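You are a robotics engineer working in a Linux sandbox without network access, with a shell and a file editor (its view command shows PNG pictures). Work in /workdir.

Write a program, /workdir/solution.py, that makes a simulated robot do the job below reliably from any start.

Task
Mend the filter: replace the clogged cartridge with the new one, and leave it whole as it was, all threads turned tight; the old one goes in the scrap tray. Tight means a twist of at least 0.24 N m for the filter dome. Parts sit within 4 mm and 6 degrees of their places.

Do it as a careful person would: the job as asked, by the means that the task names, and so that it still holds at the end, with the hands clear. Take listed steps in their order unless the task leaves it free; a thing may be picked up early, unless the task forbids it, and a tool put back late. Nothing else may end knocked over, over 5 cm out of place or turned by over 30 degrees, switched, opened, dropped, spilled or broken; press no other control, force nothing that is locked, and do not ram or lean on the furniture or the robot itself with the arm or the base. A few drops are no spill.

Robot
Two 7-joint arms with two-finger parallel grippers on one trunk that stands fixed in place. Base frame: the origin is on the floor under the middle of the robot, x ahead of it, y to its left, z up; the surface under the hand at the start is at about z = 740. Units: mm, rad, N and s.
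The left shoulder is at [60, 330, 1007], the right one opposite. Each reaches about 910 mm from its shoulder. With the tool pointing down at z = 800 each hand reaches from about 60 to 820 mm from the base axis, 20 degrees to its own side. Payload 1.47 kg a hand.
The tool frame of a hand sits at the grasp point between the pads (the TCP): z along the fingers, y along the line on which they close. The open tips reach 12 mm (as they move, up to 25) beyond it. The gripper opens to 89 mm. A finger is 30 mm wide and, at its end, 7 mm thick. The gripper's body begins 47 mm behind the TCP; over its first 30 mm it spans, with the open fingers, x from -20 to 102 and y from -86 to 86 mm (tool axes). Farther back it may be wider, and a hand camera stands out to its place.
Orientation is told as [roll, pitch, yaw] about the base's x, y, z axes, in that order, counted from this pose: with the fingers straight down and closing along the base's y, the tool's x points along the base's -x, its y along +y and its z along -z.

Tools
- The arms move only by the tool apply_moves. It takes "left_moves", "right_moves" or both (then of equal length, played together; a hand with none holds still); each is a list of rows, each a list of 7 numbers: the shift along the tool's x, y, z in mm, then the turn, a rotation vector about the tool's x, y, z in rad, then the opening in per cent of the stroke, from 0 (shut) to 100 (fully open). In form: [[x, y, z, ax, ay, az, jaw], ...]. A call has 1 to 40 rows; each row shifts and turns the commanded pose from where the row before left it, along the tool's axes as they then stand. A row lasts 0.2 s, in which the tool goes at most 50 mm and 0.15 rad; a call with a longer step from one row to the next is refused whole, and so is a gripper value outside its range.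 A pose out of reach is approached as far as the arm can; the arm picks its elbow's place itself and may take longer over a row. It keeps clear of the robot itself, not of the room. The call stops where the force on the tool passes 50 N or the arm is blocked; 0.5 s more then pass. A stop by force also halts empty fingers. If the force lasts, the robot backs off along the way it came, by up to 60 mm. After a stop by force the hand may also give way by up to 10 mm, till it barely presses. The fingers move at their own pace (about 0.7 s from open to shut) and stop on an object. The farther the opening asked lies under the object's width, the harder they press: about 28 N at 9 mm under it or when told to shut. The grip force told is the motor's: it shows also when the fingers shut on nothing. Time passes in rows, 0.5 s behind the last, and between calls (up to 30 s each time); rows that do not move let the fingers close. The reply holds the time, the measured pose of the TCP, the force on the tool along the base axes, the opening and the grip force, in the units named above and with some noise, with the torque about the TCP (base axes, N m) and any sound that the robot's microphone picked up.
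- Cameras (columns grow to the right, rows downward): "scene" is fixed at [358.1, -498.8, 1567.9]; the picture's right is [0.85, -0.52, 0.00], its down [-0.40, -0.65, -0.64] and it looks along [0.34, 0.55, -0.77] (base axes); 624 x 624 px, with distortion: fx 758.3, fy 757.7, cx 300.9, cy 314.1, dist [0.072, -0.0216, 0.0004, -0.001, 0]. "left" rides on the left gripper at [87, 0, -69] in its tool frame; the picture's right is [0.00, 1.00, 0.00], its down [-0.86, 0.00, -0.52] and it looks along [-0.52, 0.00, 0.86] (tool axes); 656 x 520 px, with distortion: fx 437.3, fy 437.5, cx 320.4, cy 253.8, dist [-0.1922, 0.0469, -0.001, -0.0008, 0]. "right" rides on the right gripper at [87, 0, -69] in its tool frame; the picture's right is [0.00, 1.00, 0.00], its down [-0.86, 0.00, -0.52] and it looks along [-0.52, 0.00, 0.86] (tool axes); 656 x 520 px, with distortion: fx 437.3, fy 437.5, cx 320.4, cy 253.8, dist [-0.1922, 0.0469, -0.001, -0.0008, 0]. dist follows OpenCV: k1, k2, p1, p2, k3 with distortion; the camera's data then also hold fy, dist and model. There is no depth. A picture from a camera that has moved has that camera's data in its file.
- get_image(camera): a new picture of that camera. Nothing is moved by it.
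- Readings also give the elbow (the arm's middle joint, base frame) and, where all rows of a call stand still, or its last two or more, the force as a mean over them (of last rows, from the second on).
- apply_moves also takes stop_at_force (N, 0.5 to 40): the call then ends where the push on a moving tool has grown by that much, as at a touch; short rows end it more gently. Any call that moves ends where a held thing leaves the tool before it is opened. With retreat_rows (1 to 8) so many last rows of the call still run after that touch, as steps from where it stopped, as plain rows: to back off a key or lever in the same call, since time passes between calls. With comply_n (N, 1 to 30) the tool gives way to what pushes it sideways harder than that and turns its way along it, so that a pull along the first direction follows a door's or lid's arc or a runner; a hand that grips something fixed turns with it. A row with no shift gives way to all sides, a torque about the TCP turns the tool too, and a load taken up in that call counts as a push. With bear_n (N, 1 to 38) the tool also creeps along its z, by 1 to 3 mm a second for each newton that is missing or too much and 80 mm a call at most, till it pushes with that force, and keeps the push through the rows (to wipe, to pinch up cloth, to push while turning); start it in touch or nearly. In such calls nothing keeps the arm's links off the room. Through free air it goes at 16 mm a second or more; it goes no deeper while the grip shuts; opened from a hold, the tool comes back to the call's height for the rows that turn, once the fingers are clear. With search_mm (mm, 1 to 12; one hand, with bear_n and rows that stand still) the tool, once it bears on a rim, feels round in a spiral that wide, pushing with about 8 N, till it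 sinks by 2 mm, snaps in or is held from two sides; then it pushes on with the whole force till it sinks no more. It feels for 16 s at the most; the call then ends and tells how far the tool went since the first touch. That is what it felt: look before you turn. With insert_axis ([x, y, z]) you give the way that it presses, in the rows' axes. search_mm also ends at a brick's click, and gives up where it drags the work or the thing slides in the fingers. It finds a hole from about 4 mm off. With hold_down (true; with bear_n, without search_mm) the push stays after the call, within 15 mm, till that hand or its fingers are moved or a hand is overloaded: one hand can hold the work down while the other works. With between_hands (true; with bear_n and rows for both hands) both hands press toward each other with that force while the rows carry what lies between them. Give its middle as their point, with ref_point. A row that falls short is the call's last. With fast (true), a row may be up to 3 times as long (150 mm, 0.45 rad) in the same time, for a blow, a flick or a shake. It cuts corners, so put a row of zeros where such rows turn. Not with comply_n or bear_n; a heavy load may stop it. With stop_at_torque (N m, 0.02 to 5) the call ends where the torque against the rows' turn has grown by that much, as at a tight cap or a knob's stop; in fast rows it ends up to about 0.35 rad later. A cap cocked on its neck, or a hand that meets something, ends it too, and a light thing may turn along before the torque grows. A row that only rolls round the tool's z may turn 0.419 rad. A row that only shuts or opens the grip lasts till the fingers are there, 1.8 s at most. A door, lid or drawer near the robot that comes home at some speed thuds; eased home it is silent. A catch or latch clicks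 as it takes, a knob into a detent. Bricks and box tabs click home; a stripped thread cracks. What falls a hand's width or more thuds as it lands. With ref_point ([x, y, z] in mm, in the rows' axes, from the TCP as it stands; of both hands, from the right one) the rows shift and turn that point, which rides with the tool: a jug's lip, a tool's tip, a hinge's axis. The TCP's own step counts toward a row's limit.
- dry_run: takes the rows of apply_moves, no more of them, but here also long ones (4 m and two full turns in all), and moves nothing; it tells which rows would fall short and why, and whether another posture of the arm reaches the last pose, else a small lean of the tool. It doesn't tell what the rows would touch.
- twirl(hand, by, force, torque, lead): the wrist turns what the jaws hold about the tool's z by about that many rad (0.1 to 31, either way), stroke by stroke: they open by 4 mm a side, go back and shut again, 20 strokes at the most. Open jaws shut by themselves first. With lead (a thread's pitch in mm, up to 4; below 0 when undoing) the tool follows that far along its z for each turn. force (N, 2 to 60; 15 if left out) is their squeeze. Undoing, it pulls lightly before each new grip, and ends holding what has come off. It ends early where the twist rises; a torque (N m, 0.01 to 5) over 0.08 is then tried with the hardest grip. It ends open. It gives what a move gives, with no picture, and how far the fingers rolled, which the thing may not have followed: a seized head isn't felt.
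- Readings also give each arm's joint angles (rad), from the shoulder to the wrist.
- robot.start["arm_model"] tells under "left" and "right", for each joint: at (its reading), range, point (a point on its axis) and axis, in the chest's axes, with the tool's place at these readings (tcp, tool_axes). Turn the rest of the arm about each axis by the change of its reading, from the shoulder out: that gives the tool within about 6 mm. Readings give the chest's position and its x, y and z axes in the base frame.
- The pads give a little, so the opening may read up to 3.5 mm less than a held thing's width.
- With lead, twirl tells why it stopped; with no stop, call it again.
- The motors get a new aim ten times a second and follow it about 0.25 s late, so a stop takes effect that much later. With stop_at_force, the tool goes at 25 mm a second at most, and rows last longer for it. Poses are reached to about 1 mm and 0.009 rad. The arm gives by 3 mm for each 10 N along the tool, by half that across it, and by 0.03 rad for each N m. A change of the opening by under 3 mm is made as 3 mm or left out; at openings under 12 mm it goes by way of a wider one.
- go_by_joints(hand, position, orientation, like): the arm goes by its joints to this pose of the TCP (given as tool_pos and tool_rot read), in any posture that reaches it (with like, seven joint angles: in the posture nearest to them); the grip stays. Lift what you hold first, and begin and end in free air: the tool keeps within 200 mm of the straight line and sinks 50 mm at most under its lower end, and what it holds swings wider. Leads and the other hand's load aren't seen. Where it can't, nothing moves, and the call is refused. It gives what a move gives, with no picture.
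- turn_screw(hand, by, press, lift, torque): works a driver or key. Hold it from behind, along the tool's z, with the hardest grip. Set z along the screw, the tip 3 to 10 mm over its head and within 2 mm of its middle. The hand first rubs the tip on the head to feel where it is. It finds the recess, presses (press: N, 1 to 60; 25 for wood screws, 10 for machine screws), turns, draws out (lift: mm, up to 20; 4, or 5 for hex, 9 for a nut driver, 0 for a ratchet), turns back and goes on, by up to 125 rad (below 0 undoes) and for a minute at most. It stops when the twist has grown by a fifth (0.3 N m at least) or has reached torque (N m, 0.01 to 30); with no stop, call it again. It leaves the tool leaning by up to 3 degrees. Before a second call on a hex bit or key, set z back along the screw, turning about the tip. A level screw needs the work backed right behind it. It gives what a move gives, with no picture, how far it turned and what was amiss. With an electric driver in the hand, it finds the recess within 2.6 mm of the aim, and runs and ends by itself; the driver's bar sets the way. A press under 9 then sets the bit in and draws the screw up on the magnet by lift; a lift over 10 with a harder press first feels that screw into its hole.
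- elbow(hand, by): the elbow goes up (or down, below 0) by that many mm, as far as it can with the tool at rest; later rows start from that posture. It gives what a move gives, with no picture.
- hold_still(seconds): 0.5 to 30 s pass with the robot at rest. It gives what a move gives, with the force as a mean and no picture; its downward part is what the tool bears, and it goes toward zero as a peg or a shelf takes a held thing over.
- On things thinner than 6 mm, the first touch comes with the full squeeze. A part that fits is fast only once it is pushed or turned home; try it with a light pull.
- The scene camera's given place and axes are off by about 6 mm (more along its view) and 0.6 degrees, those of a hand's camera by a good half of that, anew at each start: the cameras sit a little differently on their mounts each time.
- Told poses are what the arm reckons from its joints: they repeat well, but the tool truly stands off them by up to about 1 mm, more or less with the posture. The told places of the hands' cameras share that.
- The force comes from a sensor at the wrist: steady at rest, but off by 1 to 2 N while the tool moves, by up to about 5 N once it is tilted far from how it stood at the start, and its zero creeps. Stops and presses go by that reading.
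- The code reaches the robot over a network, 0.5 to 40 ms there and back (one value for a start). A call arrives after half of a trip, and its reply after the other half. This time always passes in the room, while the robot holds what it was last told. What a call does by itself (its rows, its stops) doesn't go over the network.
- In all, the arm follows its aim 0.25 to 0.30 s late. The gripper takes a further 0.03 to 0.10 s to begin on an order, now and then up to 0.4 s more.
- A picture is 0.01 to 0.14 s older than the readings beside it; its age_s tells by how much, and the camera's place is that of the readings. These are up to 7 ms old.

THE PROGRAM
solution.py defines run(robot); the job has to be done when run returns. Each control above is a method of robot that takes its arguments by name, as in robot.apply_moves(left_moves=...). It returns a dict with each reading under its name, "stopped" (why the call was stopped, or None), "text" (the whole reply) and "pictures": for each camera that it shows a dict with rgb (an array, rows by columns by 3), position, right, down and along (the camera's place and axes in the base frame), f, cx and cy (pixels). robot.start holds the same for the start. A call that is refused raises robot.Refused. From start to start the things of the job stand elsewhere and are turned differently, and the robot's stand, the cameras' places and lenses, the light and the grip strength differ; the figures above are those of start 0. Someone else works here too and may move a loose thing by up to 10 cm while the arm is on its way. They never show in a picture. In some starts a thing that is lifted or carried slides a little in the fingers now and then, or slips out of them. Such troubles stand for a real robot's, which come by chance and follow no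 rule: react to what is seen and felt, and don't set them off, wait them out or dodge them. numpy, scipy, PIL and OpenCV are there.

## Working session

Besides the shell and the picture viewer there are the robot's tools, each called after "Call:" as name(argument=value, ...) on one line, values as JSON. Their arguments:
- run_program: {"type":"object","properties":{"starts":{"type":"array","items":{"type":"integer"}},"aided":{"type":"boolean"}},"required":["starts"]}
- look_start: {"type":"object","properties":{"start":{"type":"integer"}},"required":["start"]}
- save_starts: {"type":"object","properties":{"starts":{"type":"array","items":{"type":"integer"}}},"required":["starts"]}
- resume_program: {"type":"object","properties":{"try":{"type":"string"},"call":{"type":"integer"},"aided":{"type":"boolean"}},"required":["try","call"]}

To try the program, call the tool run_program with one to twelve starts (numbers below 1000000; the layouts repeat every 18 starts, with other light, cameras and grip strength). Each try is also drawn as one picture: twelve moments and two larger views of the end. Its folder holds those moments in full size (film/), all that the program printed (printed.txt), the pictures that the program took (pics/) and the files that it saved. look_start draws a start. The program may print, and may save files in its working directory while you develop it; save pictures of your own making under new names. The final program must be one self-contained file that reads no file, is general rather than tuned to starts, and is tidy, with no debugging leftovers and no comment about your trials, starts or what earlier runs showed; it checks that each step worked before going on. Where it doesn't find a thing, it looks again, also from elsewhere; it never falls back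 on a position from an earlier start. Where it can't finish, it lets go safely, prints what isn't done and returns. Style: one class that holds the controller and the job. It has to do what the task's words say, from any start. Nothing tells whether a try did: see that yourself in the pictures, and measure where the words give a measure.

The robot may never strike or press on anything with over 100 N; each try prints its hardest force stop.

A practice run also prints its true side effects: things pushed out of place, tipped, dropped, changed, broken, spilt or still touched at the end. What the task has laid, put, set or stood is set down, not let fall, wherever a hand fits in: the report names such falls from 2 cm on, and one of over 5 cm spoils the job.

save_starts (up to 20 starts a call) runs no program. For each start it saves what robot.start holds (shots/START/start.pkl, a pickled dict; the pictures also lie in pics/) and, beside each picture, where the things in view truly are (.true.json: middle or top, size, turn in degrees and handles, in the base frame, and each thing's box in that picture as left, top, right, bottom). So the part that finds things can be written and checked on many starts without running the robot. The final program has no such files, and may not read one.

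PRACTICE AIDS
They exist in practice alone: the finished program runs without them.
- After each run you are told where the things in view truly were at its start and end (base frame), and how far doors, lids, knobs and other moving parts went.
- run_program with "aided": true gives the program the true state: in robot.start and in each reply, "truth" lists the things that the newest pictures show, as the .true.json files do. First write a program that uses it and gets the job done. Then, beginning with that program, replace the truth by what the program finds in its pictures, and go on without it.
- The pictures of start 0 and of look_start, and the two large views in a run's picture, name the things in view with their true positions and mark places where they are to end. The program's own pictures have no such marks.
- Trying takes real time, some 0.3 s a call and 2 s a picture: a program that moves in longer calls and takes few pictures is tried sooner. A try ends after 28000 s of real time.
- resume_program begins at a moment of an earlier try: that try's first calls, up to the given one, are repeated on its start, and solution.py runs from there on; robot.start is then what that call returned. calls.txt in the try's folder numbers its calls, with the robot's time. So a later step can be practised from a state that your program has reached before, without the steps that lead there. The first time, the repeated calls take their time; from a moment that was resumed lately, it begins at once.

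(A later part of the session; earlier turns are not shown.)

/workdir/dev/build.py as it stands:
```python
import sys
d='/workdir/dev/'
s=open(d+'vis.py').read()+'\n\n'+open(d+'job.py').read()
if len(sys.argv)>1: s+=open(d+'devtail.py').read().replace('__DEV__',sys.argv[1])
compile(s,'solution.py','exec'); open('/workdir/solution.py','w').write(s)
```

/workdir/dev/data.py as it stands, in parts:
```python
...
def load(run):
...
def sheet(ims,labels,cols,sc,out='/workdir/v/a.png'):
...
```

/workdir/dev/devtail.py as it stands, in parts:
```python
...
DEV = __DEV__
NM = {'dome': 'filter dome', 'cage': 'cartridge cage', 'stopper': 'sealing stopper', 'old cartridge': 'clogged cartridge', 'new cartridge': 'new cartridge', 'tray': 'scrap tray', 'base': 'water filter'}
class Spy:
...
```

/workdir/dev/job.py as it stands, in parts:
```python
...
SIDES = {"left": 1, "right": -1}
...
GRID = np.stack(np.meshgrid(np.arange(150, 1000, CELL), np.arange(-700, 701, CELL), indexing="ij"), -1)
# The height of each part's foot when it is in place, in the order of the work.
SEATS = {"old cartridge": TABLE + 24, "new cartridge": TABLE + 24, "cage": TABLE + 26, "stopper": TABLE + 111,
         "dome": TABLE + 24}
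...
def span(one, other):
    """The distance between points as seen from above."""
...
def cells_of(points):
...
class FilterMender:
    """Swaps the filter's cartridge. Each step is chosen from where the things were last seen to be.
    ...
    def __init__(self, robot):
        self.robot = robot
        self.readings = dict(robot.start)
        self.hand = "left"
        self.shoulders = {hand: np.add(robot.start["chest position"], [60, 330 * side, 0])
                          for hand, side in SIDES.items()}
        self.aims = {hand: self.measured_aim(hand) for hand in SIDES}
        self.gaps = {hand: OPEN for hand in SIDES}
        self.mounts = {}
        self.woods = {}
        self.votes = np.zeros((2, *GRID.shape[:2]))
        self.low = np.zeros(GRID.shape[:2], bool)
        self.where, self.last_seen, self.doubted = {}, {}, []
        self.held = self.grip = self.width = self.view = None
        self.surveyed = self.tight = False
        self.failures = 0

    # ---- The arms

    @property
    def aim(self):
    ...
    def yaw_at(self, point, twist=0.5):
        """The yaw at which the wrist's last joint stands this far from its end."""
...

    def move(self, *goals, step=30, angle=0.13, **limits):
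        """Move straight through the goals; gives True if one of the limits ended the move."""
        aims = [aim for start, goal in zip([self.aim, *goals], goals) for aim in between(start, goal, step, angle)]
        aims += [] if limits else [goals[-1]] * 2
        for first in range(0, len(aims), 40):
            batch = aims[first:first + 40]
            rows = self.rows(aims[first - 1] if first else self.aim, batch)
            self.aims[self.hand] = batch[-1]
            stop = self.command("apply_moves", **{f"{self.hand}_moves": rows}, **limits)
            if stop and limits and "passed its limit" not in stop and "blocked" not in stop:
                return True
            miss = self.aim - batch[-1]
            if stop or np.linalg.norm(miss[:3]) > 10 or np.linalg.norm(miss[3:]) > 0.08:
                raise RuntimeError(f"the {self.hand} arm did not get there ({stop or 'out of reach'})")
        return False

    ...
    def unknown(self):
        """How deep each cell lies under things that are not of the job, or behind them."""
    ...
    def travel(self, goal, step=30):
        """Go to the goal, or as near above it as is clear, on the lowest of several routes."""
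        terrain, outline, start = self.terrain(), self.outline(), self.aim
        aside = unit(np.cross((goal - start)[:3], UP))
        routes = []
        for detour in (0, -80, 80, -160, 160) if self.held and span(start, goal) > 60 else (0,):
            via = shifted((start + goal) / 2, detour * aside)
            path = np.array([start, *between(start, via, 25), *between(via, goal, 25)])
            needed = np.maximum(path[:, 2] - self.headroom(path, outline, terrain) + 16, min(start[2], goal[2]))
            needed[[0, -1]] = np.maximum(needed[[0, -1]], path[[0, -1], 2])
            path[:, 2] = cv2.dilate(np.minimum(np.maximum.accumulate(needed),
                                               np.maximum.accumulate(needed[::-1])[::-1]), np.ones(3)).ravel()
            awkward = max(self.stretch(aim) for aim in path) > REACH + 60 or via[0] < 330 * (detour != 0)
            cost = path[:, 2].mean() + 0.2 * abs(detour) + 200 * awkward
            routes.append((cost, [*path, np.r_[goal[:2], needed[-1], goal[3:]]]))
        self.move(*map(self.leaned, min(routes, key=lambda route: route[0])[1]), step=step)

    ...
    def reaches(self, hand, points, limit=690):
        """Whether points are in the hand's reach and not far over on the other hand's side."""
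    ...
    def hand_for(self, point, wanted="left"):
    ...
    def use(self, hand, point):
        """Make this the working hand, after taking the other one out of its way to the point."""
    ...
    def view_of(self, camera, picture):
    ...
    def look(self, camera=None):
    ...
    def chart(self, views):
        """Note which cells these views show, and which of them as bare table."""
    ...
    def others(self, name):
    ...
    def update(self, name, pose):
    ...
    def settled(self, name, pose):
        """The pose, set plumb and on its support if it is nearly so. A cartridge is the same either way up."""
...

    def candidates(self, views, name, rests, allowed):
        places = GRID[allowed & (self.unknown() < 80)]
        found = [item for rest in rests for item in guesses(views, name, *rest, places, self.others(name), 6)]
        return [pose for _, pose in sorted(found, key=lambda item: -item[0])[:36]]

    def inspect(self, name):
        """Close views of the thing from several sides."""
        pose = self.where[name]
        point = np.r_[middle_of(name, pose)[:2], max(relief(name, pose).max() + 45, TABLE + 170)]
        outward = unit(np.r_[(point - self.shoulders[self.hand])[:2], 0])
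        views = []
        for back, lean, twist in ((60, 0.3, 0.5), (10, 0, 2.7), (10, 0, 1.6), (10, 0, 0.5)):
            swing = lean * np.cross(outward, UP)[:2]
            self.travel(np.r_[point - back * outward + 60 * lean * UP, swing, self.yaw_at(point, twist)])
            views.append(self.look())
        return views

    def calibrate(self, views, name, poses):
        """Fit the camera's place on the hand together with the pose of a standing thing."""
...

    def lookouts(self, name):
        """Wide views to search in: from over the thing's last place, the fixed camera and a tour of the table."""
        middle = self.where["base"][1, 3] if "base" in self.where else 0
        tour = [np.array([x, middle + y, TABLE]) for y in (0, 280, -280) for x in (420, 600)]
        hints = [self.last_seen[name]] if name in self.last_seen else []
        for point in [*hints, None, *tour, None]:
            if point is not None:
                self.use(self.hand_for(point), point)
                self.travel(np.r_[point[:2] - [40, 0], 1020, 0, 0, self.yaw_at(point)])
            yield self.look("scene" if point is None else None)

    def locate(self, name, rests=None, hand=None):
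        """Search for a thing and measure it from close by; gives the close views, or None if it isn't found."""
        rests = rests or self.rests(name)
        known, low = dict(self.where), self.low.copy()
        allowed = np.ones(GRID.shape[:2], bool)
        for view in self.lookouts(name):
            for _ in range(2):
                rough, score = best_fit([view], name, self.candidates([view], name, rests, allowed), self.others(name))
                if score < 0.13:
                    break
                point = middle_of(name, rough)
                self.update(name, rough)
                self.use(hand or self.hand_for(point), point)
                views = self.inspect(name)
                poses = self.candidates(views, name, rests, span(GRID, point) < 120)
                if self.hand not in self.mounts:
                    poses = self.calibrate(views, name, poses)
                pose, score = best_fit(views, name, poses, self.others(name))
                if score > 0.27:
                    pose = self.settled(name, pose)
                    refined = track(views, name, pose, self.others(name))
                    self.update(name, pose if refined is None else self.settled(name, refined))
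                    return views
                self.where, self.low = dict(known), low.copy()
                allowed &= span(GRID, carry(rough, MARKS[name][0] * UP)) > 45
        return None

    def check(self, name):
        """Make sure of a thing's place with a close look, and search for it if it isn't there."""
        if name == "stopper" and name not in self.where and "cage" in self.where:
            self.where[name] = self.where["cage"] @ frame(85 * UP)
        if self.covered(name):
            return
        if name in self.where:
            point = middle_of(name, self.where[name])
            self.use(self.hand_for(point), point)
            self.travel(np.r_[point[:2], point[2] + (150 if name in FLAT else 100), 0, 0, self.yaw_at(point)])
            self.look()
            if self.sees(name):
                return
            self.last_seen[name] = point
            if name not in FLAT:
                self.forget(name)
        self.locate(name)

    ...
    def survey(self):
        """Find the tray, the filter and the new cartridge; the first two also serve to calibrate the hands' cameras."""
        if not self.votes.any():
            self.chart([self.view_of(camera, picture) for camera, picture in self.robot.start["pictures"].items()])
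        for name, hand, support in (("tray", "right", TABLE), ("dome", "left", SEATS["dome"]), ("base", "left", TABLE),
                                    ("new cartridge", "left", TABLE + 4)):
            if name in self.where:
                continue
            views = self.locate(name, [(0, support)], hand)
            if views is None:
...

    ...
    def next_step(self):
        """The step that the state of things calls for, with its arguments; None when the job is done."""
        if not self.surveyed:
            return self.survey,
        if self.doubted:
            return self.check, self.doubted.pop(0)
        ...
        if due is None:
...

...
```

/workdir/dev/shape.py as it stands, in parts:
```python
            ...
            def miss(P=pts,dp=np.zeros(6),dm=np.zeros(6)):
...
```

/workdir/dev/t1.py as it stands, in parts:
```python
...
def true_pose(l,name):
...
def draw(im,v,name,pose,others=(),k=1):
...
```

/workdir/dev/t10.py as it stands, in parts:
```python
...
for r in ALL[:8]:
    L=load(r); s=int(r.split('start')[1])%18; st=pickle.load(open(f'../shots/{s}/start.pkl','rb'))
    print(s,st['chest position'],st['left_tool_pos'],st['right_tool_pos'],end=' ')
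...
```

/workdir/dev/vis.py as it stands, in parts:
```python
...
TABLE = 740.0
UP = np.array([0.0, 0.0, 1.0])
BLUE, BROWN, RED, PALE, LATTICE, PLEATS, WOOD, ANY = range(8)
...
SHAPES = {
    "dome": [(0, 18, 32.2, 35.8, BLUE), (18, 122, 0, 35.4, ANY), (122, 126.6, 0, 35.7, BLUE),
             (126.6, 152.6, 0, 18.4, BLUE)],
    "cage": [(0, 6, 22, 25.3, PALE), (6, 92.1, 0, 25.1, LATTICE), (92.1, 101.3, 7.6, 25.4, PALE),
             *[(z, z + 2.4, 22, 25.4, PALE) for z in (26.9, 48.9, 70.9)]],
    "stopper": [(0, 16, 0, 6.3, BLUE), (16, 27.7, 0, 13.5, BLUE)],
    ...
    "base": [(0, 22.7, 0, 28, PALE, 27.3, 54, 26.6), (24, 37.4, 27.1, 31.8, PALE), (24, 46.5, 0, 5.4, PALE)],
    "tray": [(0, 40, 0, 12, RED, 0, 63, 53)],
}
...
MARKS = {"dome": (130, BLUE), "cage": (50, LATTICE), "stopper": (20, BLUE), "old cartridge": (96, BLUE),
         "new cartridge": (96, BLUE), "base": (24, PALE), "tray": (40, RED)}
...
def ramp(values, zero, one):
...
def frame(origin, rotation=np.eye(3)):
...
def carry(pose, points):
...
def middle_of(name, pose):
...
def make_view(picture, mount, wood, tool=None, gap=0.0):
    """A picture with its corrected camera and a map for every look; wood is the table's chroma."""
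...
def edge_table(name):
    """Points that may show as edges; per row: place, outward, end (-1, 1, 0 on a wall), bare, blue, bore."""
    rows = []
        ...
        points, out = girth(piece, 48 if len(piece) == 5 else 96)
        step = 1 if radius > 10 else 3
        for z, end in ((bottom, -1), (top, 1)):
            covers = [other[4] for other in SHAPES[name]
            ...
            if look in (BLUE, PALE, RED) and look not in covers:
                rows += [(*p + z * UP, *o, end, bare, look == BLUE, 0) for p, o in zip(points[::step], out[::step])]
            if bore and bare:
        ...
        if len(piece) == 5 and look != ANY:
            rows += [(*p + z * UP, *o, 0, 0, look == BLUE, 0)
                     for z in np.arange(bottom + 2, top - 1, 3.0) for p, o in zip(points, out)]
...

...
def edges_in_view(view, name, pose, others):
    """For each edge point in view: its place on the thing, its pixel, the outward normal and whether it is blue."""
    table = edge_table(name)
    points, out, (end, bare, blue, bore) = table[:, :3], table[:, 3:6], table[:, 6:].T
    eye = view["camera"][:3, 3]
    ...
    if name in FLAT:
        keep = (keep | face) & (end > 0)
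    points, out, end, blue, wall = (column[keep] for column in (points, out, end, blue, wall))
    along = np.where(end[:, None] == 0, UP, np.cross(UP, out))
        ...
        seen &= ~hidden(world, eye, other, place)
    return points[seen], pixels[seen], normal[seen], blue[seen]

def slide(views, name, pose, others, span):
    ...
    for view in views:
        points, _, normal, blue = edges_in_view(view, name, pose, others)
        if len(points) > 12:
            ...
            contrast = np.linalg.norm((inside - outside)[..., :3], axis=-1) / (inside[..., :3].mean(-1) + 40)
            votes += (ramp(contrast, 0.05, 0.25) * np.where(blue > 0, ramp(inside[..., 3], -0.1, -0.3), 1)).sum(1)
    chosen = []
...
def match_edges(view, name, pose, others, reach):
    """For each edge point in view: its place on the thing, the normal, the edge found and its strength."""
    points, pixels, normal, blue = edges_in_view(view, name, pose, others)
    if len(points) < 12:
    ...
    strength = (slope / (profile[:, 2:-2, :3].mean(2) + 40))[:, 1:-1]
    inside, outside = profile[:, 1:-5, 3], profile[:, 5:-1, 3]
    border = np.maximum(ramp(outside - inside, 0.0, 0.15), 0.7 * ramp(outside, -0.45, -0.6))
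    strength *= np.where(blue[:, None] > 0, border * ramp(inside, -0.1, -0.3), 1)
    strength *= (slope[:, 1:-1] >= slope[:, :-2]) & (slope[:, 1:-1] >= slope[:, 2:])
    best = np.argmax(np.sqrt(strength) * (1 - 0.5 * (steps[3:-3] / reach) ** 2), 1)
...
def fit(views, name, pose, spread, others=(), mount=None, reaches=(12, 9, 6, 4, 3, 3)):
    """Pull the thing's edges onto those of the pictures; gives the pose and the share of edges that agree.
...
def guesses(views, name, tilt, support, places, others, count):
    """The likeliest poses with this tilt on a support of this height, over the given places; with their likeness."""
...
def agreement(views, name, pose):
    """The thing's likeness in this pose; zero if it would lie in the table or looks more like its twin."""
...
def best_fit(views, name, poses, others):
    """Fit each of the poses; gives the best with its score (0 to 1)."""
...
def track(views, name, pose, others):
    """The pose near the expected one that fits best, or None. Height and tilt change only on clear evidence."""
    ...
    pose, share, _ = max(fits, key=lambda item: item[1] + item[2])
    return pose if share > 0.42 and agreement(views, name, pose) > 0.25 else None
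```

View /workdir/v/a.png

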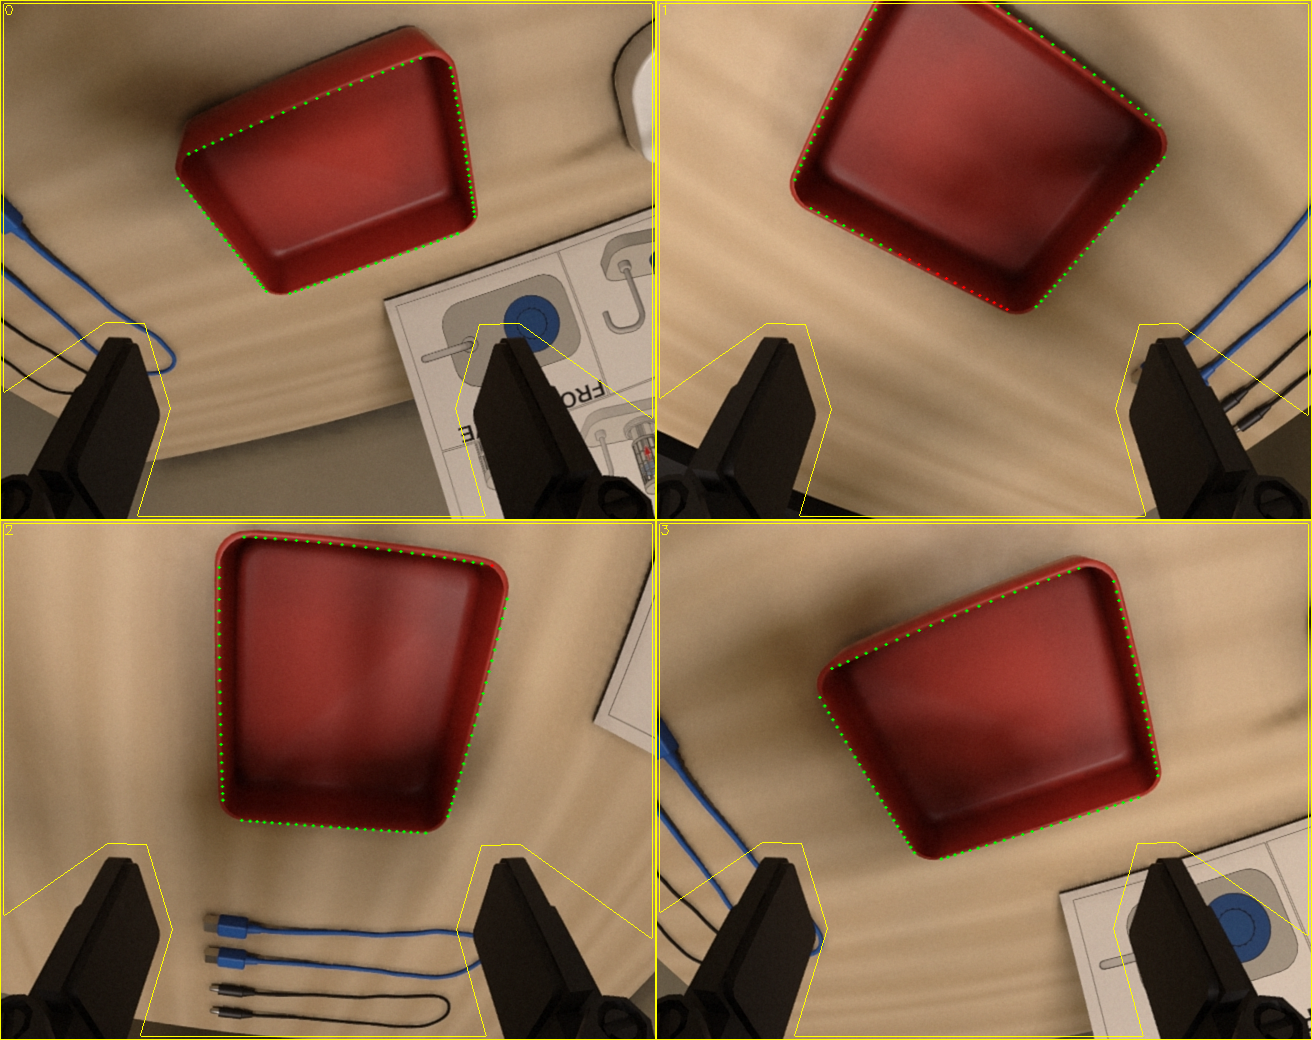

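```bash
cd /workdir/dev && cat > u1.py <<'E'
from data import *
from vis import *
import vis,t1
L=load('015_start0')
for shape in ([(0, 40, 0, 12, RED, 0, 63, 53)],[(0, 40, 0, 12, RED, 0, 63, 53),(0, 40, 0, 9, RED, 0, 63, 53)],[(0, 40, 0, 14, RED, 0, 61, 51),(0, 40, 0, 11, RED, 0, 61, 51)],[(0, 40, 0, 9, RED, 0, 63, 53)]):
  SHAPES['tray']=shape; edge_table.cache_clear()
  for off in ([0,0,0],[3,-4,0],[-5,2,0]):
    mount=np.eye(4)
    V=[make_view(L[i]['pic'],mount,L[i]['wood'],L[i]['tool'],L[i]['gap']) for i in (1,2,3,4)]
    pose,share=fit(V,'tray',frame(off)@L[27]['where']['tray'],(20,.3,.002,.1),mount=mount,reaches=(45, 40, 32, 25, 20, 16, 12, 9, 6, 4, 3, 3))
    errs=[]
    for i in (27,28,30,31):
        l=L[i]; v=make_view(l['pic'],mount,l['wood'],l['tool'],l['gap'])
        tp=t1.true_pose(l,'old cartridge')
        p,s=fit([v],'old cartridge',tp,(4,4,.001,.001),reaches=(12,9,7,5,4,3,3))
        errs.append((p-tp)[:3,3].round(1).tolist())
    print(len(shape),mount[:3,3].round(1),Rotation.from_matrix(mount[:3,:3]).as_rotvec().round(4),pose[:3,3].round(1),round(share,2),errs)
  if len(shape)==2 and shape[0][3]==12:
    sheet([t1.draw(L[i]['pic']['rgb'].copy(),v,'tray',pose) for i,v in zip((1,2,3,4),V)],range(4),2,1)
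E
python3 u1.py
```

```text
1 [ 1.6 -1.  -2.7] [-0.0031  0.0011  0.0002] [ 622.9 -223.8  740. ] 0.85 [[-2.6, 0.8, 4.9], [-2.9, 0.9, 4.5], [-1.4, 2.5, 4.5], [-2.0, 3.1, 5.2]]
1 [ 1.6 -1.  -2.7] [-0.0031  0.0011  0.0002] [ 622.9 -223.8  740. ] 0.85 [[-2.6, 0.8, 4.9], [-2.9, 0.9, 4.5], [-1.4, 2.5, 4.5], [-2.0, 3.1, 5.2]]
1 [ 1.6 -1.  -2.7] [-0.003   0.0012  0.0002] [ 622.9 -223.8  740. ] 0.85 [[-2.6, 0.8, 4.9], [-2.9, 0.9, 4.5], [-1.4, 2.5, 4.5], [-2.0, 3.1, 5.2]]
2 [ 1.1 -3.6  0.4] [-0.01    0.0039  0.0009] [ 621.9 -222.3  740.1] 0.54 [[-2.4, 0.8, 1.6], [-2.9, 0.7, 1.1], [-1.4, 2.3, 1.0], [-1.9, 3.1, 1.9]]
2 [ 1.4 -1.2  1.2] [-0.0019  0.0019  0.0003] [ 621.5 -222.6  740. ] 0.7 [[-1.1, 1.5, 1.4], [-1.4, 1.6, 1.0], [0.1, 1.9, 1.0], [-0.5, 2.7, 1.7]]
2 [ 1.2 -3.3  0.5] [-0.0089  0.0033  0.0008] [ 621.9 -222.4  740.1] 0.55 [[-2.3, 0.9, 1.5], [-2.6, 0.9, 1.1], [-1.2, 2.3, 1.0], [-1.7, 3.0, 1.9]]
2 [ 1.7 -0.9  1.8] [-0.0004  0.0006 -0.0001] [ 621.4 -222.7  740.1] 0.6 [[-0.9, 1.8, 1.0], [-1.1, 2.0, 0.6], [0.6, 2.0, 0.6], [-0.0, 2.6, 1.2]]
2 [ 1.7 -0.9  1.8] [-0.0005  0.0005 -0.0001] [ 621.4 -222.7  740.1] 0.6 [[-0.9, 1.8, 1.0], [-1.1, 2.0, 0.6], [0.6, 2.0, 0.6], [-0.0, 2.6, 1.2]]
2 [ 1.7 -0.9  1.8] [-0.0005  0.0006 -0.0001] [ 621.4 -222.7  740.1] 0.6 [[-0.9, 1.8, 1.0], [-1.1, 2.0, 0.6], [0.6, 2.0, 0.6], [-0.0, 2.6, 1.2]]
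1 [ 1.9 -1.2  6.6] [ 0.001  -0.0003 -0.0005] [ 622.3 -224.2  740. ] 0.82 [[0.9, 2.8, -3.3], [0.7, 3.1, -3.8], [2.7, 1.5, -3.9], [1.9, 2.1, -3.2]]
1 [ 1.9 -1.2  6.6] [ 0.001  -0.0003 -0.0005] [ 622.3 -224.2  740. ] 0.82 [[0.9, 2.8, -3.3], [0.7, 3.1, -3.8], [2.7, 1.5, -3.9], [1.9, 2.1, -3.2]]
1 [ 1.9 -1.2  6.6] [ 0.001  -0.0002 -0.0005] [ 622.3 -224.2  740. ] 0.82 [[0.9, 2.8, -3.3], [0.7, 3.1, -3.8], [2.7, 1.5, -3.9], [1.9, 2.1, -3.2]]
```

```bash
cd /workdir/dev && python3 - <<'E'
s=open('vis.py').read()
s=s.replace('''    """Points that may show as edges; per row: place, outward, end (-1, 1, 0 on a wall), bare, blue, bore."""''','''    """Points that may show as edges; per row: place, outward, end (-1, 1, 0 on a wall), bare, tint, bore.

    The tint is 1 on blue pieces, -1 on red ones and 0 on others."""''')
s=s.replace('''        step = 1 if radius > 10 else 3
''','''        step, tint = 1 if radius > 10 else 3, (look == BLUE) - (look == RED)
''')
s=s.replace("end, bare, look == BLUE, 0) for p, o","end, bare, tint, 0) for p, o").replace("*o, 0, 0, look == BLUE, 0)","*o, 0, 0, tint, 0)")
s=s.replace("its pixel, the outward normal and whether it is blue.","its pixel, the outward normal and its tint.")
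s=s.replace("(end, bare, blue, bore) = table","(end, bare, tint, bore) = table")
s=s.replace("keep = (keep | face) & (end > 0)","keep = (keep | face & (tint == 0)) & (end > 0)")
s=s.replace("points, out, end, blue, wall = (column[keep] for column in (points, out, end, blue, wall))","points, out, end, tint, wall = (column[keep] for column in (points, out, end, tint, wall))")
s=s.replace("normal[seen], blue[seen]","normal[seen], tint[seen]")
s=s.replace("points, _, normal, blue = edges","points, _, normal, tint = edges")
s=s.replace("np.where(blue > 0, ramp(inside[..., 3], -0.1, -0.3), 1)","np.where(tint, ramp(tint * inside[..., 3], -0.1, -0.3), 1)")
s=s.replace("points, pixels, normal, blue = edges","points, pixels, normal, tint = edges")
s=s.replace('''    inside, outside = profile[:, 1:-5, 3], profile[:, 5:-1, 3]
    border = np.maximum(ramp(outside - inside, 0.0, 0.15), 0.7 * ramp(outside, -0.45, -0.6))
    strength *= np.where(blue[:, None] > 0, border * ramp(inside, -0.1, -0.3), 1)
''','''    tint = tint[:, None]
    inside, outside = tint * profile[:, 1:-5, 3], tint * profile[:, 5:-1, 3]
    border = np.maximum(ramp(outside - inside, 0.0, 0.15), 0.7 * ramp(outside, -0.45, -0.6) * (tint > 0))
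    strength *= np.where(tint, border * ramp(inside, -0.1, -0.3), 1)
''')
open('vis.py','w').write(s)
s=open('u1.py').read()
s=s.replace("for shape in ([(0, 40, 0, 12, RED, 0, 63, 53)],[(0, 40, 0, 12, RED, 0, 63, 53),(0, 40, 0, 9, RED, 0, 63, 53)],[(0, 40, 0, 14, RED, 0, 61, 51),(0, 40, 0, 11, RED, 0, 61, 51)],[(0, 40, 0, 9, RED, 0, 63, 53)]):","for shape in ([(0, 40, 0, 14, RED, 0, 61, 51)],[(0, 39, 0, 14, RED, 0, 61, 51)],[(0, 40, 0, 12, RED, 0, 63, 53)]):").replace("len(shape)==2 and shape[0][3]==12","shape[0][1]==40 and shape[0][3]==14")
open('u1.py','w').write(s)
E
grep -n "blue" vis.py; python3 u1.py
```

```text
99:    """Red over blue and red over green, as logarithms: nearly free of the brightness."""
112:    blue, red = ramp(warmth, -0.35, -0.55), ramp(redness, 0.55, 0.75)
115:    pale = ramp(warmth - 0.2 * shade, -0.08, -0.16) * (1 - blue)
116:    lattice = ramp(np.sqrt(np.abs(cv2.cornerMinEigenVal(np.log(light + 20), 21))), 0.02, 0.05) * (1 - blue)
117:    pleats = (1 - blue) * (1 - brown) * (1 - red)
119:    view["looks"] = np.float32([blue, brown, red, pale, lattice, pleats, table])
152:    The tint is 1 on blue pieces, -1 on red ones and 0 on others."""
1 [ 1.5 -1.  -2.6] [-0.003   0.0017 -0.0001] [ 622.8 -223.8  740. ] 0.87 [[-2.6, 0.8, 4.8], [-2.9, 0.9, 4.4], [-1.4, 2.4, 4.4], [-2.0, 3.1, 5.1]]
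1 [ 1.4 -1.  -2.6] [-0.003   0.0017 -0.0001] [ 622.8 -223.8  740. ] 0.87 [[-2.6, 0.8, 4.8], [-2.8, 0.9, 4.4], [-1.4, 2.4, 4.4], [-2.0, 3.1, 5.1]]
1 [ 1.5 -1.  -2.6] [-0.003   0.0017 -0.0001] [ 622.8 -223.8  740. ] 0.87 [[-2.6, 0.8, 4.8], [-2.9, 0.9, 4.4], [-1.4, 2.4, 4.4], [-2.0, 3.1, 5.1]]
1 [ 1.5 -1.3 -1.8] [-0.0018  0.0013 -0.0004] [ 622.8 -223.7  740. ] 0.88 [[-2.5, 0.9, 3.9], [-2.8, 1.0, 3.5], [-1.3, 2.5, 3.5], [-1.9, 3.1, 4.2]]
1 [ 1.5 -1.3 -1.8] [-0.0018  0.0013 -0.0004] [ 622.8 -223.7  740. ] 0.88 [[-2.5, 0.9, 3.9], [-2.8, 1.0, 3.5], [-1.3, 2.5, 3.5], [-1.9, 3.1, 4.2]]
1 [ 1.5 -1.3 -1.8] [-0.0018  0.0013 -0.0004] [ 622.8 -223.7  740. ] 0.88 [[-2.5, 0.9, 3.9], [-2.8, 1.0, 3.5], [-1.3, 2.5, 3.5], [-1.9, 3.1, 4.2]]
1 [ 1.5 -1.1 -2.7] [-0.0033  0.0015 -0.0002] [ 622.9 -223.7  740. ] 0.88 [[-2.7, 0.8, 4.9], [-2.9, 0.9, 4.5], [-1.5, 2.5, 4.5], [-2.1, 3.1, 5.2]]
1 [ 1.5 -1.1 -2.7] [-0.0034  0.0014 -0.0002] [ 622.9 -223.7  740. ] 0.88 [[-2.7, 0.8, 4.9], [-3.0, 0.9, 4.5], [-1.5, 2.5, 4.5], [-2.1, 3.2, 5.2]]
1 [ 1.5 -1.1 -2.7] [-0.0034  0.0014 -0.0002] [ 622.9 -223.7  740. ] 0.88 [[-2.7, 0.8, 4.9], [-3.0, 0.9, 4.5], [-1.5, 2.5, 4.5], [-2.1, 3.2, 5.2]]
```

View /workdir/v/a.png

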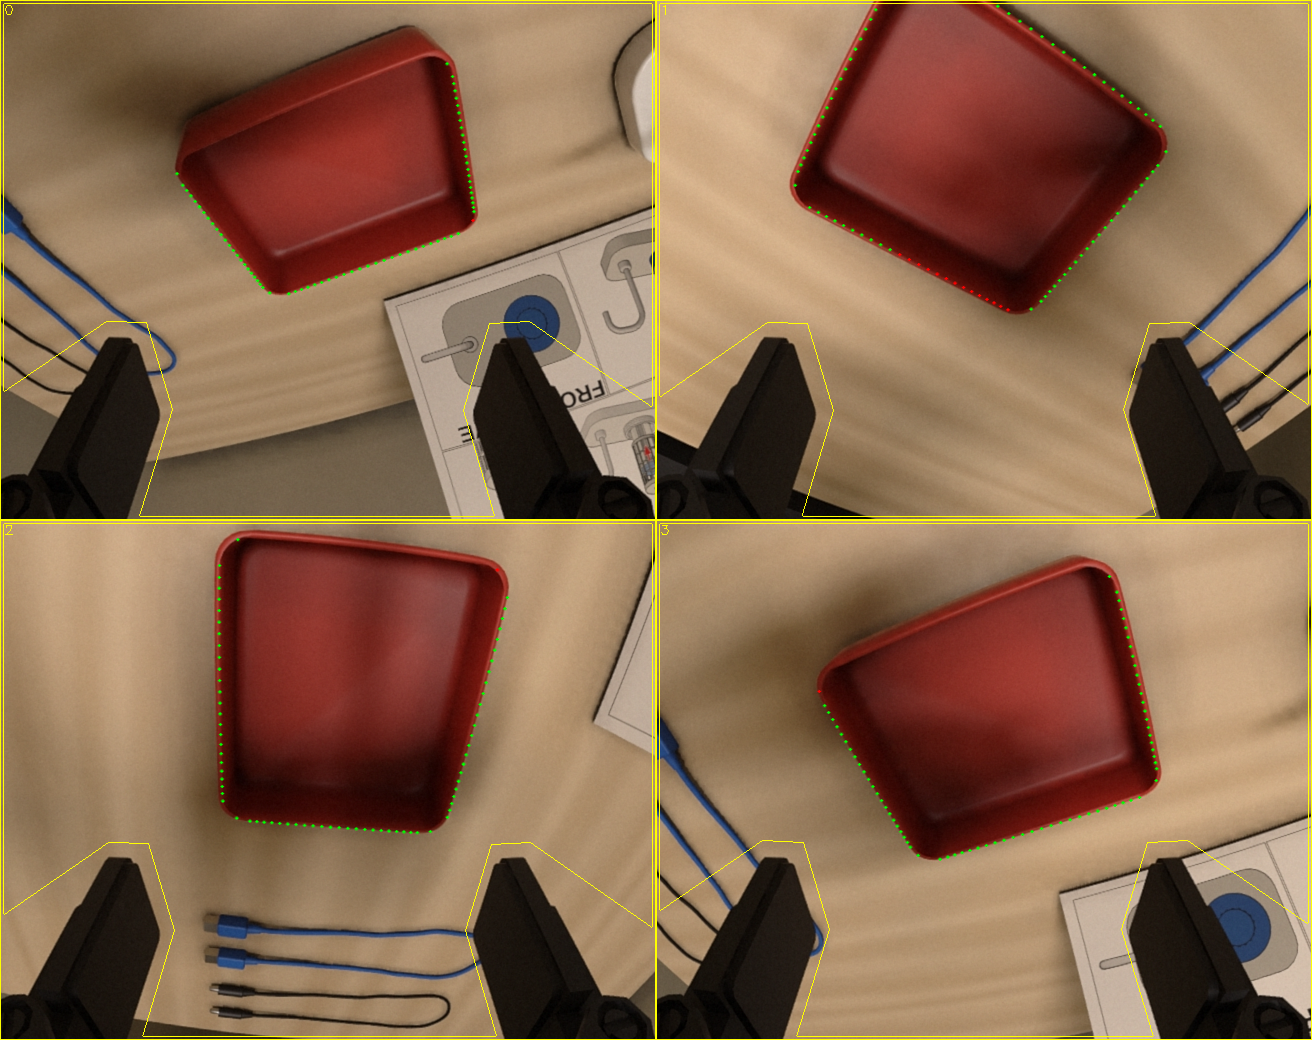

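```bash
cd /workdir/dev && python3 - <<'E'
s=open('vis.py').read()
s=s.replace('''    border = np.maximum(ramp(outside - inside, 0.0, 0.15), 0.7 * ramp(outside, -0.45, -0.6) * (tint > 0))
''','''    border = np.maximum(ramp(outside - inside, 0.0, 0.15), 0.7 * ramp(outside, -0.45, -0.6))
    border = np.where(tint > 0, border, ramp(outside, -0.5, -0.3))
''')
open('vis.py','w').write(s)
E
python3 u1.py
```

```text
1 [ 1.6 -0.9  1.1] [-0.0009  0.0009 -0.0002] [ 621.4 -222.8  740. ] 0.91 [[-1.1, 1.6, 1.6], [-1.3, 1.8, 1.2], [0.3, 2.0, 1.2], [-0.4, 2.6, 1.9]]
1 [ 1.6 -0.9  1.1] [-0.0009  0.0008 -0.0002] [ 621.4 -222.8  740. ] 0.91 [[-1.1, 1.6, 1.6], [-1.3, 1.8, 1.2], [0.3, 2.0, 1.2], [-0.4, 2.6, 1.9]]
1 [ 1.6 -0.9  1.1] [-0.0009  0.0009 -0.0002] [ 621.4 -222.8  740. ] 0.91 [[-1.1, 1.6, 1.6], [-1.3, 1.8, 1.2], [0.3, 2.0, 1.2], [-0.4, 2.6, 1.9]]
1 [ 1.7 -1.2  1.9] [ 0.0003  0.0003 -0.0006] [ 621.4 -222.8  740. ] 0.9 [[-1.1, 1.7, 0.7], [-1.3, 1.9, 0.3], [0.5, 2.0, 0.2], [-0.2, 2.7, 0.9]]
1 [ 1.7 -1.2  1.9] [ 0.0003  0.0003 -0.0006] [ 621.4 -222.8  740. ] 0.9 [[-1.1, 1.7, 0.7], [-1.3, 1.9, 0.3], [0.5, 2.0, 0.2], [-0.2, 2.7, 0.9]]
1 [ 1.7 -1.2  1.9] [ 0.0003  0.0003 -0.0006] [ 621.4 -222.8  740. ] 0.9 [[-1.1, 1.7, 0.7], [-1.3, 1.9, 0.3], [0.5, 2.0, 0.2], [-0.2, 2.7, 0.9]]
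1 [ 1.6 -1.   1.1] [-0.0011  0.0008 -0.0003] [ 621.4 -222.8  740. ] 0.89 [[-1.1, 1.6, 1.6], [-1.4, 1.8, 1.2], [0.3, 2.0, 1.2], [-0.4, 2.7, 1.9]]
1 [ 1.6 -1.   1.1] [-0.0011  0.0008 -0.0003] [ 621.4 -222.8  740. ] 0.89 [[-1.1, 1.6, 1.6], [-1.4, 1.8, 1.2], [0.3, 2.0, 1.2], [-0.4, 2.7, 1.9]]
1 [ 1.6 -1.   1.1] [-0.0011  0.0008 -0.0003] [ 621.4 -222.8  740. ] 0.89 [[-1.1, 1.6, 1.6], [-1.4, 1.8, 1.2], [0.3, 2.0, 1.2], [-0.4, 2.7, 1.9]]
```

```bash
cd /workdir/dev && sed -i 's/"tray": \[(0, 40, 0, 12, RED, 0, 63, 53)\]/"tray": [(0, 39, 0, 14, RED, 0, 61, 51)]/' vis.py && python3 - <<'E'
s=open('job.py').read()
old=s[s.index("    def candidates(self, views"):s.index("    def inspect(self, name):")]
new='''    def candidates(self, views, name, rests, allowed):
        places = GRID[allowed & (self.unknown() < (35 if self.surveyed else 90))]
        found = [item for rest in rests for item in guesses(views, name, *rest, places, self.others(name), 6)]
        return [pose for _, pose in sorted(found, key=lambda item: -item[0])[:36]]

'''
s=s.replace(old,new)
old=s[s.index("    def lookouts(self, name):"):s.index("    def check(self, name):")]
new='''    def lookouts(self, name):
        """Wide views to search in: from over the thing's last place, the fixed camera and a tour of the table."""
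        middle = self.where["base"][1, 3] if "base" in self.where else 0
        tour = [np.array([x, middle + y, TABLE]) for y in (0, 280, -280) for x in (420, 600)]
        hints = [self.last_seen[name]] if name in self.last_seen else []
        yield from [] if self.surveyed else self.first_views
        for point in [*hints, None, *tour, None]:
            if point is not None:
                self.use(self.hand_for(point), point)
                self.travel(np.r_[point[:2] - [40, 0], 1020, 0, 0, self.yaw_at(point)])
            yield self.look("scene" if point is None else None)

    def measure(self, name, rough, rests, hand):
        """Look closely at what may be the thing; if it is, note its pose and give the views."""
        point = middle_of(name, rough)
        self.use(hand or self.hand_for(point), point)
        views = self.inspect(name, rough)
        poses = self.candidates(views, name, rests, span(GRID, point) < 120)
        if self.hand not in self.mounts:
            poses = self.calibrate(views, name, poses)
        pose, score = best_fit(views, name, poses, self.others(name))
        if score < 0.27:
            return None
        pose = self.settled(name, pose)
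        refined = track(views, name, pose, self.others(name))
        self.update(name, pose if refined is None else self.settled(name, refined))
        return views

    def locate(self, name, rests=None, hand=None):
        """Search for a thing and measure it from close by; gives the close views, or None if it isn't found."""
        rests = rests or self.rests(name)
        allowed = np.any([self.reaches(one, GRID, 770) for one in SIDES if hand in (one, None)], 0)
        for view in self.lookouts(name):
            for _ in range(2):
                rough, score = best_fit([view], name, self.candidates([view], name, rests, allowed), self.others(name))
                if score < 0.15:
                    break
                views = self.measure(name, rough, rests, hand)
                if views:
                    return views
                allowed &= span(GRID, carry(rough, MARKS[name][0] * UP)) > 45
        return None

'''
s=s.replace(old,new)
s=s.replace('''    def inspect(self, name):
        """Close views of the thing from several sides."""
        pose = self.where[name]
''','''    def inspect(self, name, pose):
        """Close views of the thing from several sides."""
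''')
s=s.replace('''        if not self.votes.any():
            self.chart([self.view_of(camera, picture) for camera, picture in self.robot.start["pictures"].items()])
''','')
s=s.replace('''        self.failures = 0

    # ---- The arms''','''        self.failures = 0
        self.first_views = [self.view_of(camera, robot.start["pictures"][camera]) for camera in ("scene", *SIDES)]
        self.chart(self.first_views)

    # ---- The arms''')
open('job.py','w').write(s)
E
cat > u2.py <<'E'
import pickle,json,glob,sys,types,time
exec(open('vis.py').read()+open('job.py').read())
NM={'dome':'filter dome','new cartridge':'new cartridge','tray':'scrap tray'}
for s in range(18):
    st=pickle.load(open(f'../shots/{s}/start.pkl','rb'))
    T={}
    for f in glob.glob(f'../shots/{s}/pics/*.true.json'):
        for t in json.load(open(f)): T[t['name']]=t
    j=FilterMender(types.SimpleNamespace(start=st))
    out=[]
    for name,hand,sup in (('tray','right',TABLE),('dome','left',764),('new cartridge','left',744)):
        t=T.get(NM[name]) or T['scrap']; c=np.array(t.get('centre') or t['top'])
        allowed=j.reaches(hand,GRID,770); o=[]
        for v in j.first_views:
            p,q=best_fit([v],name,j.candidates([v],name,[(0,sup)],allowed),j.others(name))
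            o.append('   -    ' if p is None else '%.2f/%-3.0f'%(q,span(middle_of(name,p),c)))
        cc=cells_of(c); out.append(' '.join(o)+' u%-3.0f'%j.unknown()[cc[0],cc[1]])
        if name=='dome': j.where[name]=frame(np.r_[c[:2],764])
    print('%2d'%s,' | '.join(out))
E
python3 u2.py
```

```text
Traceback (most recent call last):
  File "/workdir/dev/u2.py", line 8, in <module>
    for t in json.load(open(f)): T[t['name']]=t
                                   ~^^^^^^^^
TypeError: string indices must be integers, not 'str'
```

```bash
cd /workdir/dev && sed -i "s/for t in json.load(open(f)):/for t in json.load(open(f))['things']:/" u2.py && python3 u2.py
```

```text
 0 0.88/3      -     0.86/4   u60  | 0.58/5   0.54/5   0.09/210 u46  | 0.48/6   0.91/3   0.79/4   u50 
 1 0.48/6      -     0.41/7   u39  | 0.67/8   0.58/5   0.69/1   u47  | 0.85/4   0.65/1   0.11/144 u43 
 2 0.83/8      -     0.70/16  u65  | 0.55/15  0.71/4   0.06/194 u51  | 0.24/278 0.88/6   0.78/4   u44 
 3 0.37/8      -     0.68/1   u32  | 0.50/7   0.54/5   0.05/194 u49  | 0.67/5   0.58/5   0.12/396 u52 
 4 0.89/5   0.54/26  0.71/18  u69  | 0.69/4   0.62/3      -     u51  | 0.76/8   0.74/1   0.54/12  u53 
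 5 0.75/11  0.48/28  0.79/7   u70  | 0.64/7   0.64/9   0.06/228 u46  | 0.64/6   0.56/4   0.17/293 u53 
 6 0.20/22     -     0.77/6   u65  | 0.67/14  0.05/354 0.06/206 u51  | 0.55/20  0.63/5   0.66/4   u49 
 7 0.71/16  0.52/25  0.92/5   u70  | 0.73/7   0.58/7   0.05/124 u50  | 0.79/11  0.15/133 0.12/439 u16 
 8    -        -     0.90/13  u62  | 0.66/1   0.11/408 0.09/36  u54  | 0.77/4   0.84/5   0.52/4   u51 
 9 0.71/24     -     0.79/3   u55  | 0.73/33  0.76/4   0.06/174 u30  | 0.66/43  0.82/6   0.27/350 u25 
10 0.30/37     -     0.81/13  u55  | 0.52/21  0.59/10     -     u45  | 0.75/13  0.81/7   0.58/2   u49 
11 0.74/26  0.16/29  0.76/4   u60  | 0.61/9   0.13/395 0.08/21  u43  | 0.87/11  0.60/6   0.40/192 u14 
12 0.84/11     -     0.71/3   u65  | 0.67/12  0.64/1   0.65/1   u50  | 0.61/15  0.62/6   0.43/351 u46 
13 0.74/8   0.50/36  0.44/14  u62  | 0.67/4   0.73/5   0.03/209 u51  | 0.90/1   0.66/7   0.11/445 u5  
14 0.84/16     -     0.69/17  u65  | 0.58/11  0.71/9      -     u33  | 0.76/13  0.80/9   0.15/241 u5  
15 0.11/68  0.02/60  0.70/4   u66  | 0.73/16  0.58/8   0.46/8   u58  | 0.76/18  0.60/3   0.19/226 u42 
16 0.71/18     -     0.74/6   u60  | 0.64/14  0.47/11  0.11/26  u49  | 0.89/5   0.35/320 0.32/333 u51 
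17 0.85/5   0.25/20  0.77/3   u70  | 0.72/4   0.53/6   0.67/4   u49  | 0.67/7   0.64/2   0.75/6   u53 
```

```bash
cd /workdir/dev && python3 - <<'E'
s=open('job.py').read()
s=s.replace('''    def inspect(self, name, pose):
        """Close views of the thing from several sides."""
''','''    def inspect(self, name):
        """Close views of the thing from several sides."""
        pose = self.where[name]
''')
s=s.replace('''        self.use(hand or self.hand_for(point), point)
        views = self.inspect(name, rough)
''','''        known, low = dict(self.where), self.low.copy()
        try:
            self.update(name, rough)
            self.use(hand or self.hand_for(point), point)
            views = self.inspect(name)
        finally:
            self.where, self.low = known, low
''')
s=s.replace('''        yield from [] if self.surveyed else self.first_views
''','''        if not self.surveyed:
            yield self.first_views
''')
s=s.replace('''            yield self.look("scene" if point is None else None)''','''            yield [self.look("scene" if point is None else None)]''')
s=s.replace('''        for view in self.lookouts(name):
            for _ in range(2):
                rough, score = best_fit([view], name, self.candidates([view], name, rests, allowed), self.others(name))
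                if score < 0.15:
''','''        for wide in self.lookouts(name):
            for _ in range(2):
                rough, score = max((best_fit([view], name, self.candidates([view], name, rests, allowed), self.others(name))
                                    for view in wide), key=lambda item: item[1])
                if score < 0.15:
''')
s=s.replace("def move(self, *goals, step=30, angle=0.13, **limits):","def move(self, *goals, step=30, angle=0.13, slack=10, **limits):")
s=s.replace("if stop or np.linalg.norm(miss[:3]) > 10 or np.linalg.norm(miss[3:]) > 0.08:","if stop or max(np.linalg.norm(miss[:3]), 125 * np.linalg.norm(miss[3:])) > slack:")
s=s.replace("key=lambda route: route[0])[1]), step=step)","key=lambda route: route[0])[1]), step=step, slack=30)")
open('job.py','w').write(s)
s=open('vis.py').read()
s=s.replace("agreement(views, name, pose) > 0.25 else None","agreement(views, name, pose) > 0.2 else None")
open('vis.py','w').write(s)
E
cd .. && python3 dev/build.py "dict(verbose=1)"
```

```text
(no output)
```

Call:
run_program(starts=[0,9,1], aided=true)

```text
start 0: the program ran to its end; ended at 461 s after 205 calls; force stops 0; side effects: none; picture: runs/016_start0/film.png
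truly, at the start (base frame, mm): water filter middle [640.0, 42.0, 810.0], turned -69.0 degrees; new cartridge middle [660.0, 252.0, 794.0], turned 88.0 degrees; cartridge cage middle [615.0, 82.0, 816.0], turned -69.0 degrees; sealing stopper middle [615.0, 82.0, 865.0], turned -69.0 degrees; filter dome middle [615.0, 82.0, 841.0], turned -69.0 degrees; clogged cartridge middle [615.0, 82.0, 814.0], turned -69.0 degrees; scrap top [621.0, -224.0, 744.0], turned -87.0 degrees; steel dish middle [660.0, 252.0, 745.0], turned -92.0 degrees
truly, at the end (base frame, mm): water filter middle [642.0, 43.0, 810.0], turned -72.0 degrees; new cartridge middle [619.0, 85.0, 814.0], turned 69.0 degrees; cartridge cage middle [619.0, 85.0, 816.0], turned -72.0 degrees; filter dome middle [619.0, 84.0, 841.0], turned 117.0 degrees; clogged cartridge middle [622.0, -225.0, 794.0], turned -119.0 degrees; scrap top [621.0, -224.0, 744.0], turned -87.0 degrees; network plug middle [566.0, -438.0, 746.0], turned 90.0 degrees; scrap tray middle [621.0, -224.0, 760.0], turned -87.0 degrees; network plug middle [566.0, -482.0, 746.0], turned 90.0 degrees; power plug middle [568.0, -538.0, 745.0], turned 90.0 degrees; blue network lead middle [698.0, -460.0, 743.0]; steel dish middle [660.0, 252.0, 745.0], turned -92.0 degrees; power plug middle [568.0, -582.0, 745.0], turned 90.0 degrees; black power lead middle [698.0, -560.0, 742.0]

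start 9: the program ran to its end; ended at 493 s after 220 calls; force stops 0; side effects: none; picture: runs/016_start9/film.png
truly, at the start (base frame, mm): water filter middle [743.0, 174.0, 810.0], turned -91.0 degrees; new cartridge middle [662.0, 399.0, 794.0], turned 113.0 degrees; cartridge cage middle [735.0, 220.0, 816.0], turned -91.0 degrees; sealing stopper middle [735.0, 220.0, 865.0], turned -91.0 degrees; filter dome middle [735.0, 220.0, 841.0], turned -91.0 degrees; clogged cartridge middle [735.0, 220.0, 814.0], turned -91.0 degrees; scrap top [664.0, -172.0, 744.0], turned -95.0 degrees
truly, at the end (base frame, mm): water filter middle [745.0, 178.0, 810.0], turned -98.0 degrees; new cartridge middle [743.0, 224.0, 814.0], turned 90.0 degrees; cartridge cage middle [743.0, 224.0, 816.0], turned -97.0 degrees; filter dome middle [743.0, 225.0, 841.0], turned 90.0 degrees; clogged cartridge middle [666.0, -172.0, 794.0], turned -142.0 degrees; scrap top [664.0, -172.0, 744.0], turned -95.0 degrees; network plug middle [616.0, -338.0, 746.0], turned 90.0 degrees; network plug middle [616.0, -382.0, 746.0], turned 90.0 degrees; scrap tray middle [664.0, -172.0, 760.0], turned -95.0 degrees; power plug middle [618.0, -438.0, 745.0], turned 90.0 degrees; power plug middle [618.0, -482.0, 745.0], turned 90.0 degrees; steel dish middle [662.0, 399.0, 745.0], turned -67.0 degrees; blue network lead middle [748.0, -360.0, 743.0]; black power lead middle [748.0, -460.0, 742.0]

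start 1: the program ran to its end; ended at 474 s after 202 calls; force stops 0; side effects: none; picture: runs/016_start1/film.png
truly, at the start (base frame, mm): water filter middle [520.0, -99.0, 810.0], turned -65.0 degrees; new cartridge middle [569.0, 188.0, 794.0], turned 96.0 degrees; cartridge cage middle [493.0, -61.0, 816.0], turned -65.0 degrees; filter dome middle [493.0, -61.0, 841.0], turned -65.0 degrees; clogged cartridge middle [493.0, -61.0, 814.0], turned -65.0 degrees; scrap top [644.0, -402.0, 744.0], turned -115.0 degrees; steel dish middle [569.0, 188.0, 745.0], turned -84.0 degrees; scrap tray middle [644.0, -402.0, 760.0], turned -115.0 degrees
truly, at the end (base frame, mm): water filter middle [520.0, -99.0, 810.0], turned -66.0 degrees; new cartridge middle [494.0, -60.0, 814.0], turned 69.0 degrees; cartridge cage middle [493.0, -61.0, 816.0], turned -66.0 degrees; filter dome middle [494.0, -60.0, 841.0], turned 123.0 degrees; clogged cartridge middle [644.0, -402.0, 794.0], turned -105.0 degrees; scrap top [644.0, -402.0, 744.0], turned -115.0 degrees; bottom letter boxes door middle [547.0, -706.0, 1070.0], turned to 0.0 degrees (shut 0.0, open 105.0); network plug middle [566.0, -538.0, 746.0], turned 90.0 degrees; network plug middle [566.0, -582.0, 746.0], turned 90.0 degrees; power plug middle [568.0, -638.0, 745.0], turned 90.0 degrees; power plug middle [568.0, -682.0, 745.0], turned 90.0 degrees; scrap tray middle [644.0, -402.0, 760.0], turned -115.0 degrees; blue network lead middle [698.0, -560.0, 743.0]; steel dish middle [569.0, 188.0, 745.0], turned -84.0 degrees; black power lead middle [698.0, -660.0, 742.0]
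truly, parts that move: bottom letter boxes door turns from 0 (shut) to 105 (open) degrees: 0 at the start, 0 to 0 on the way, 0 at the end
```

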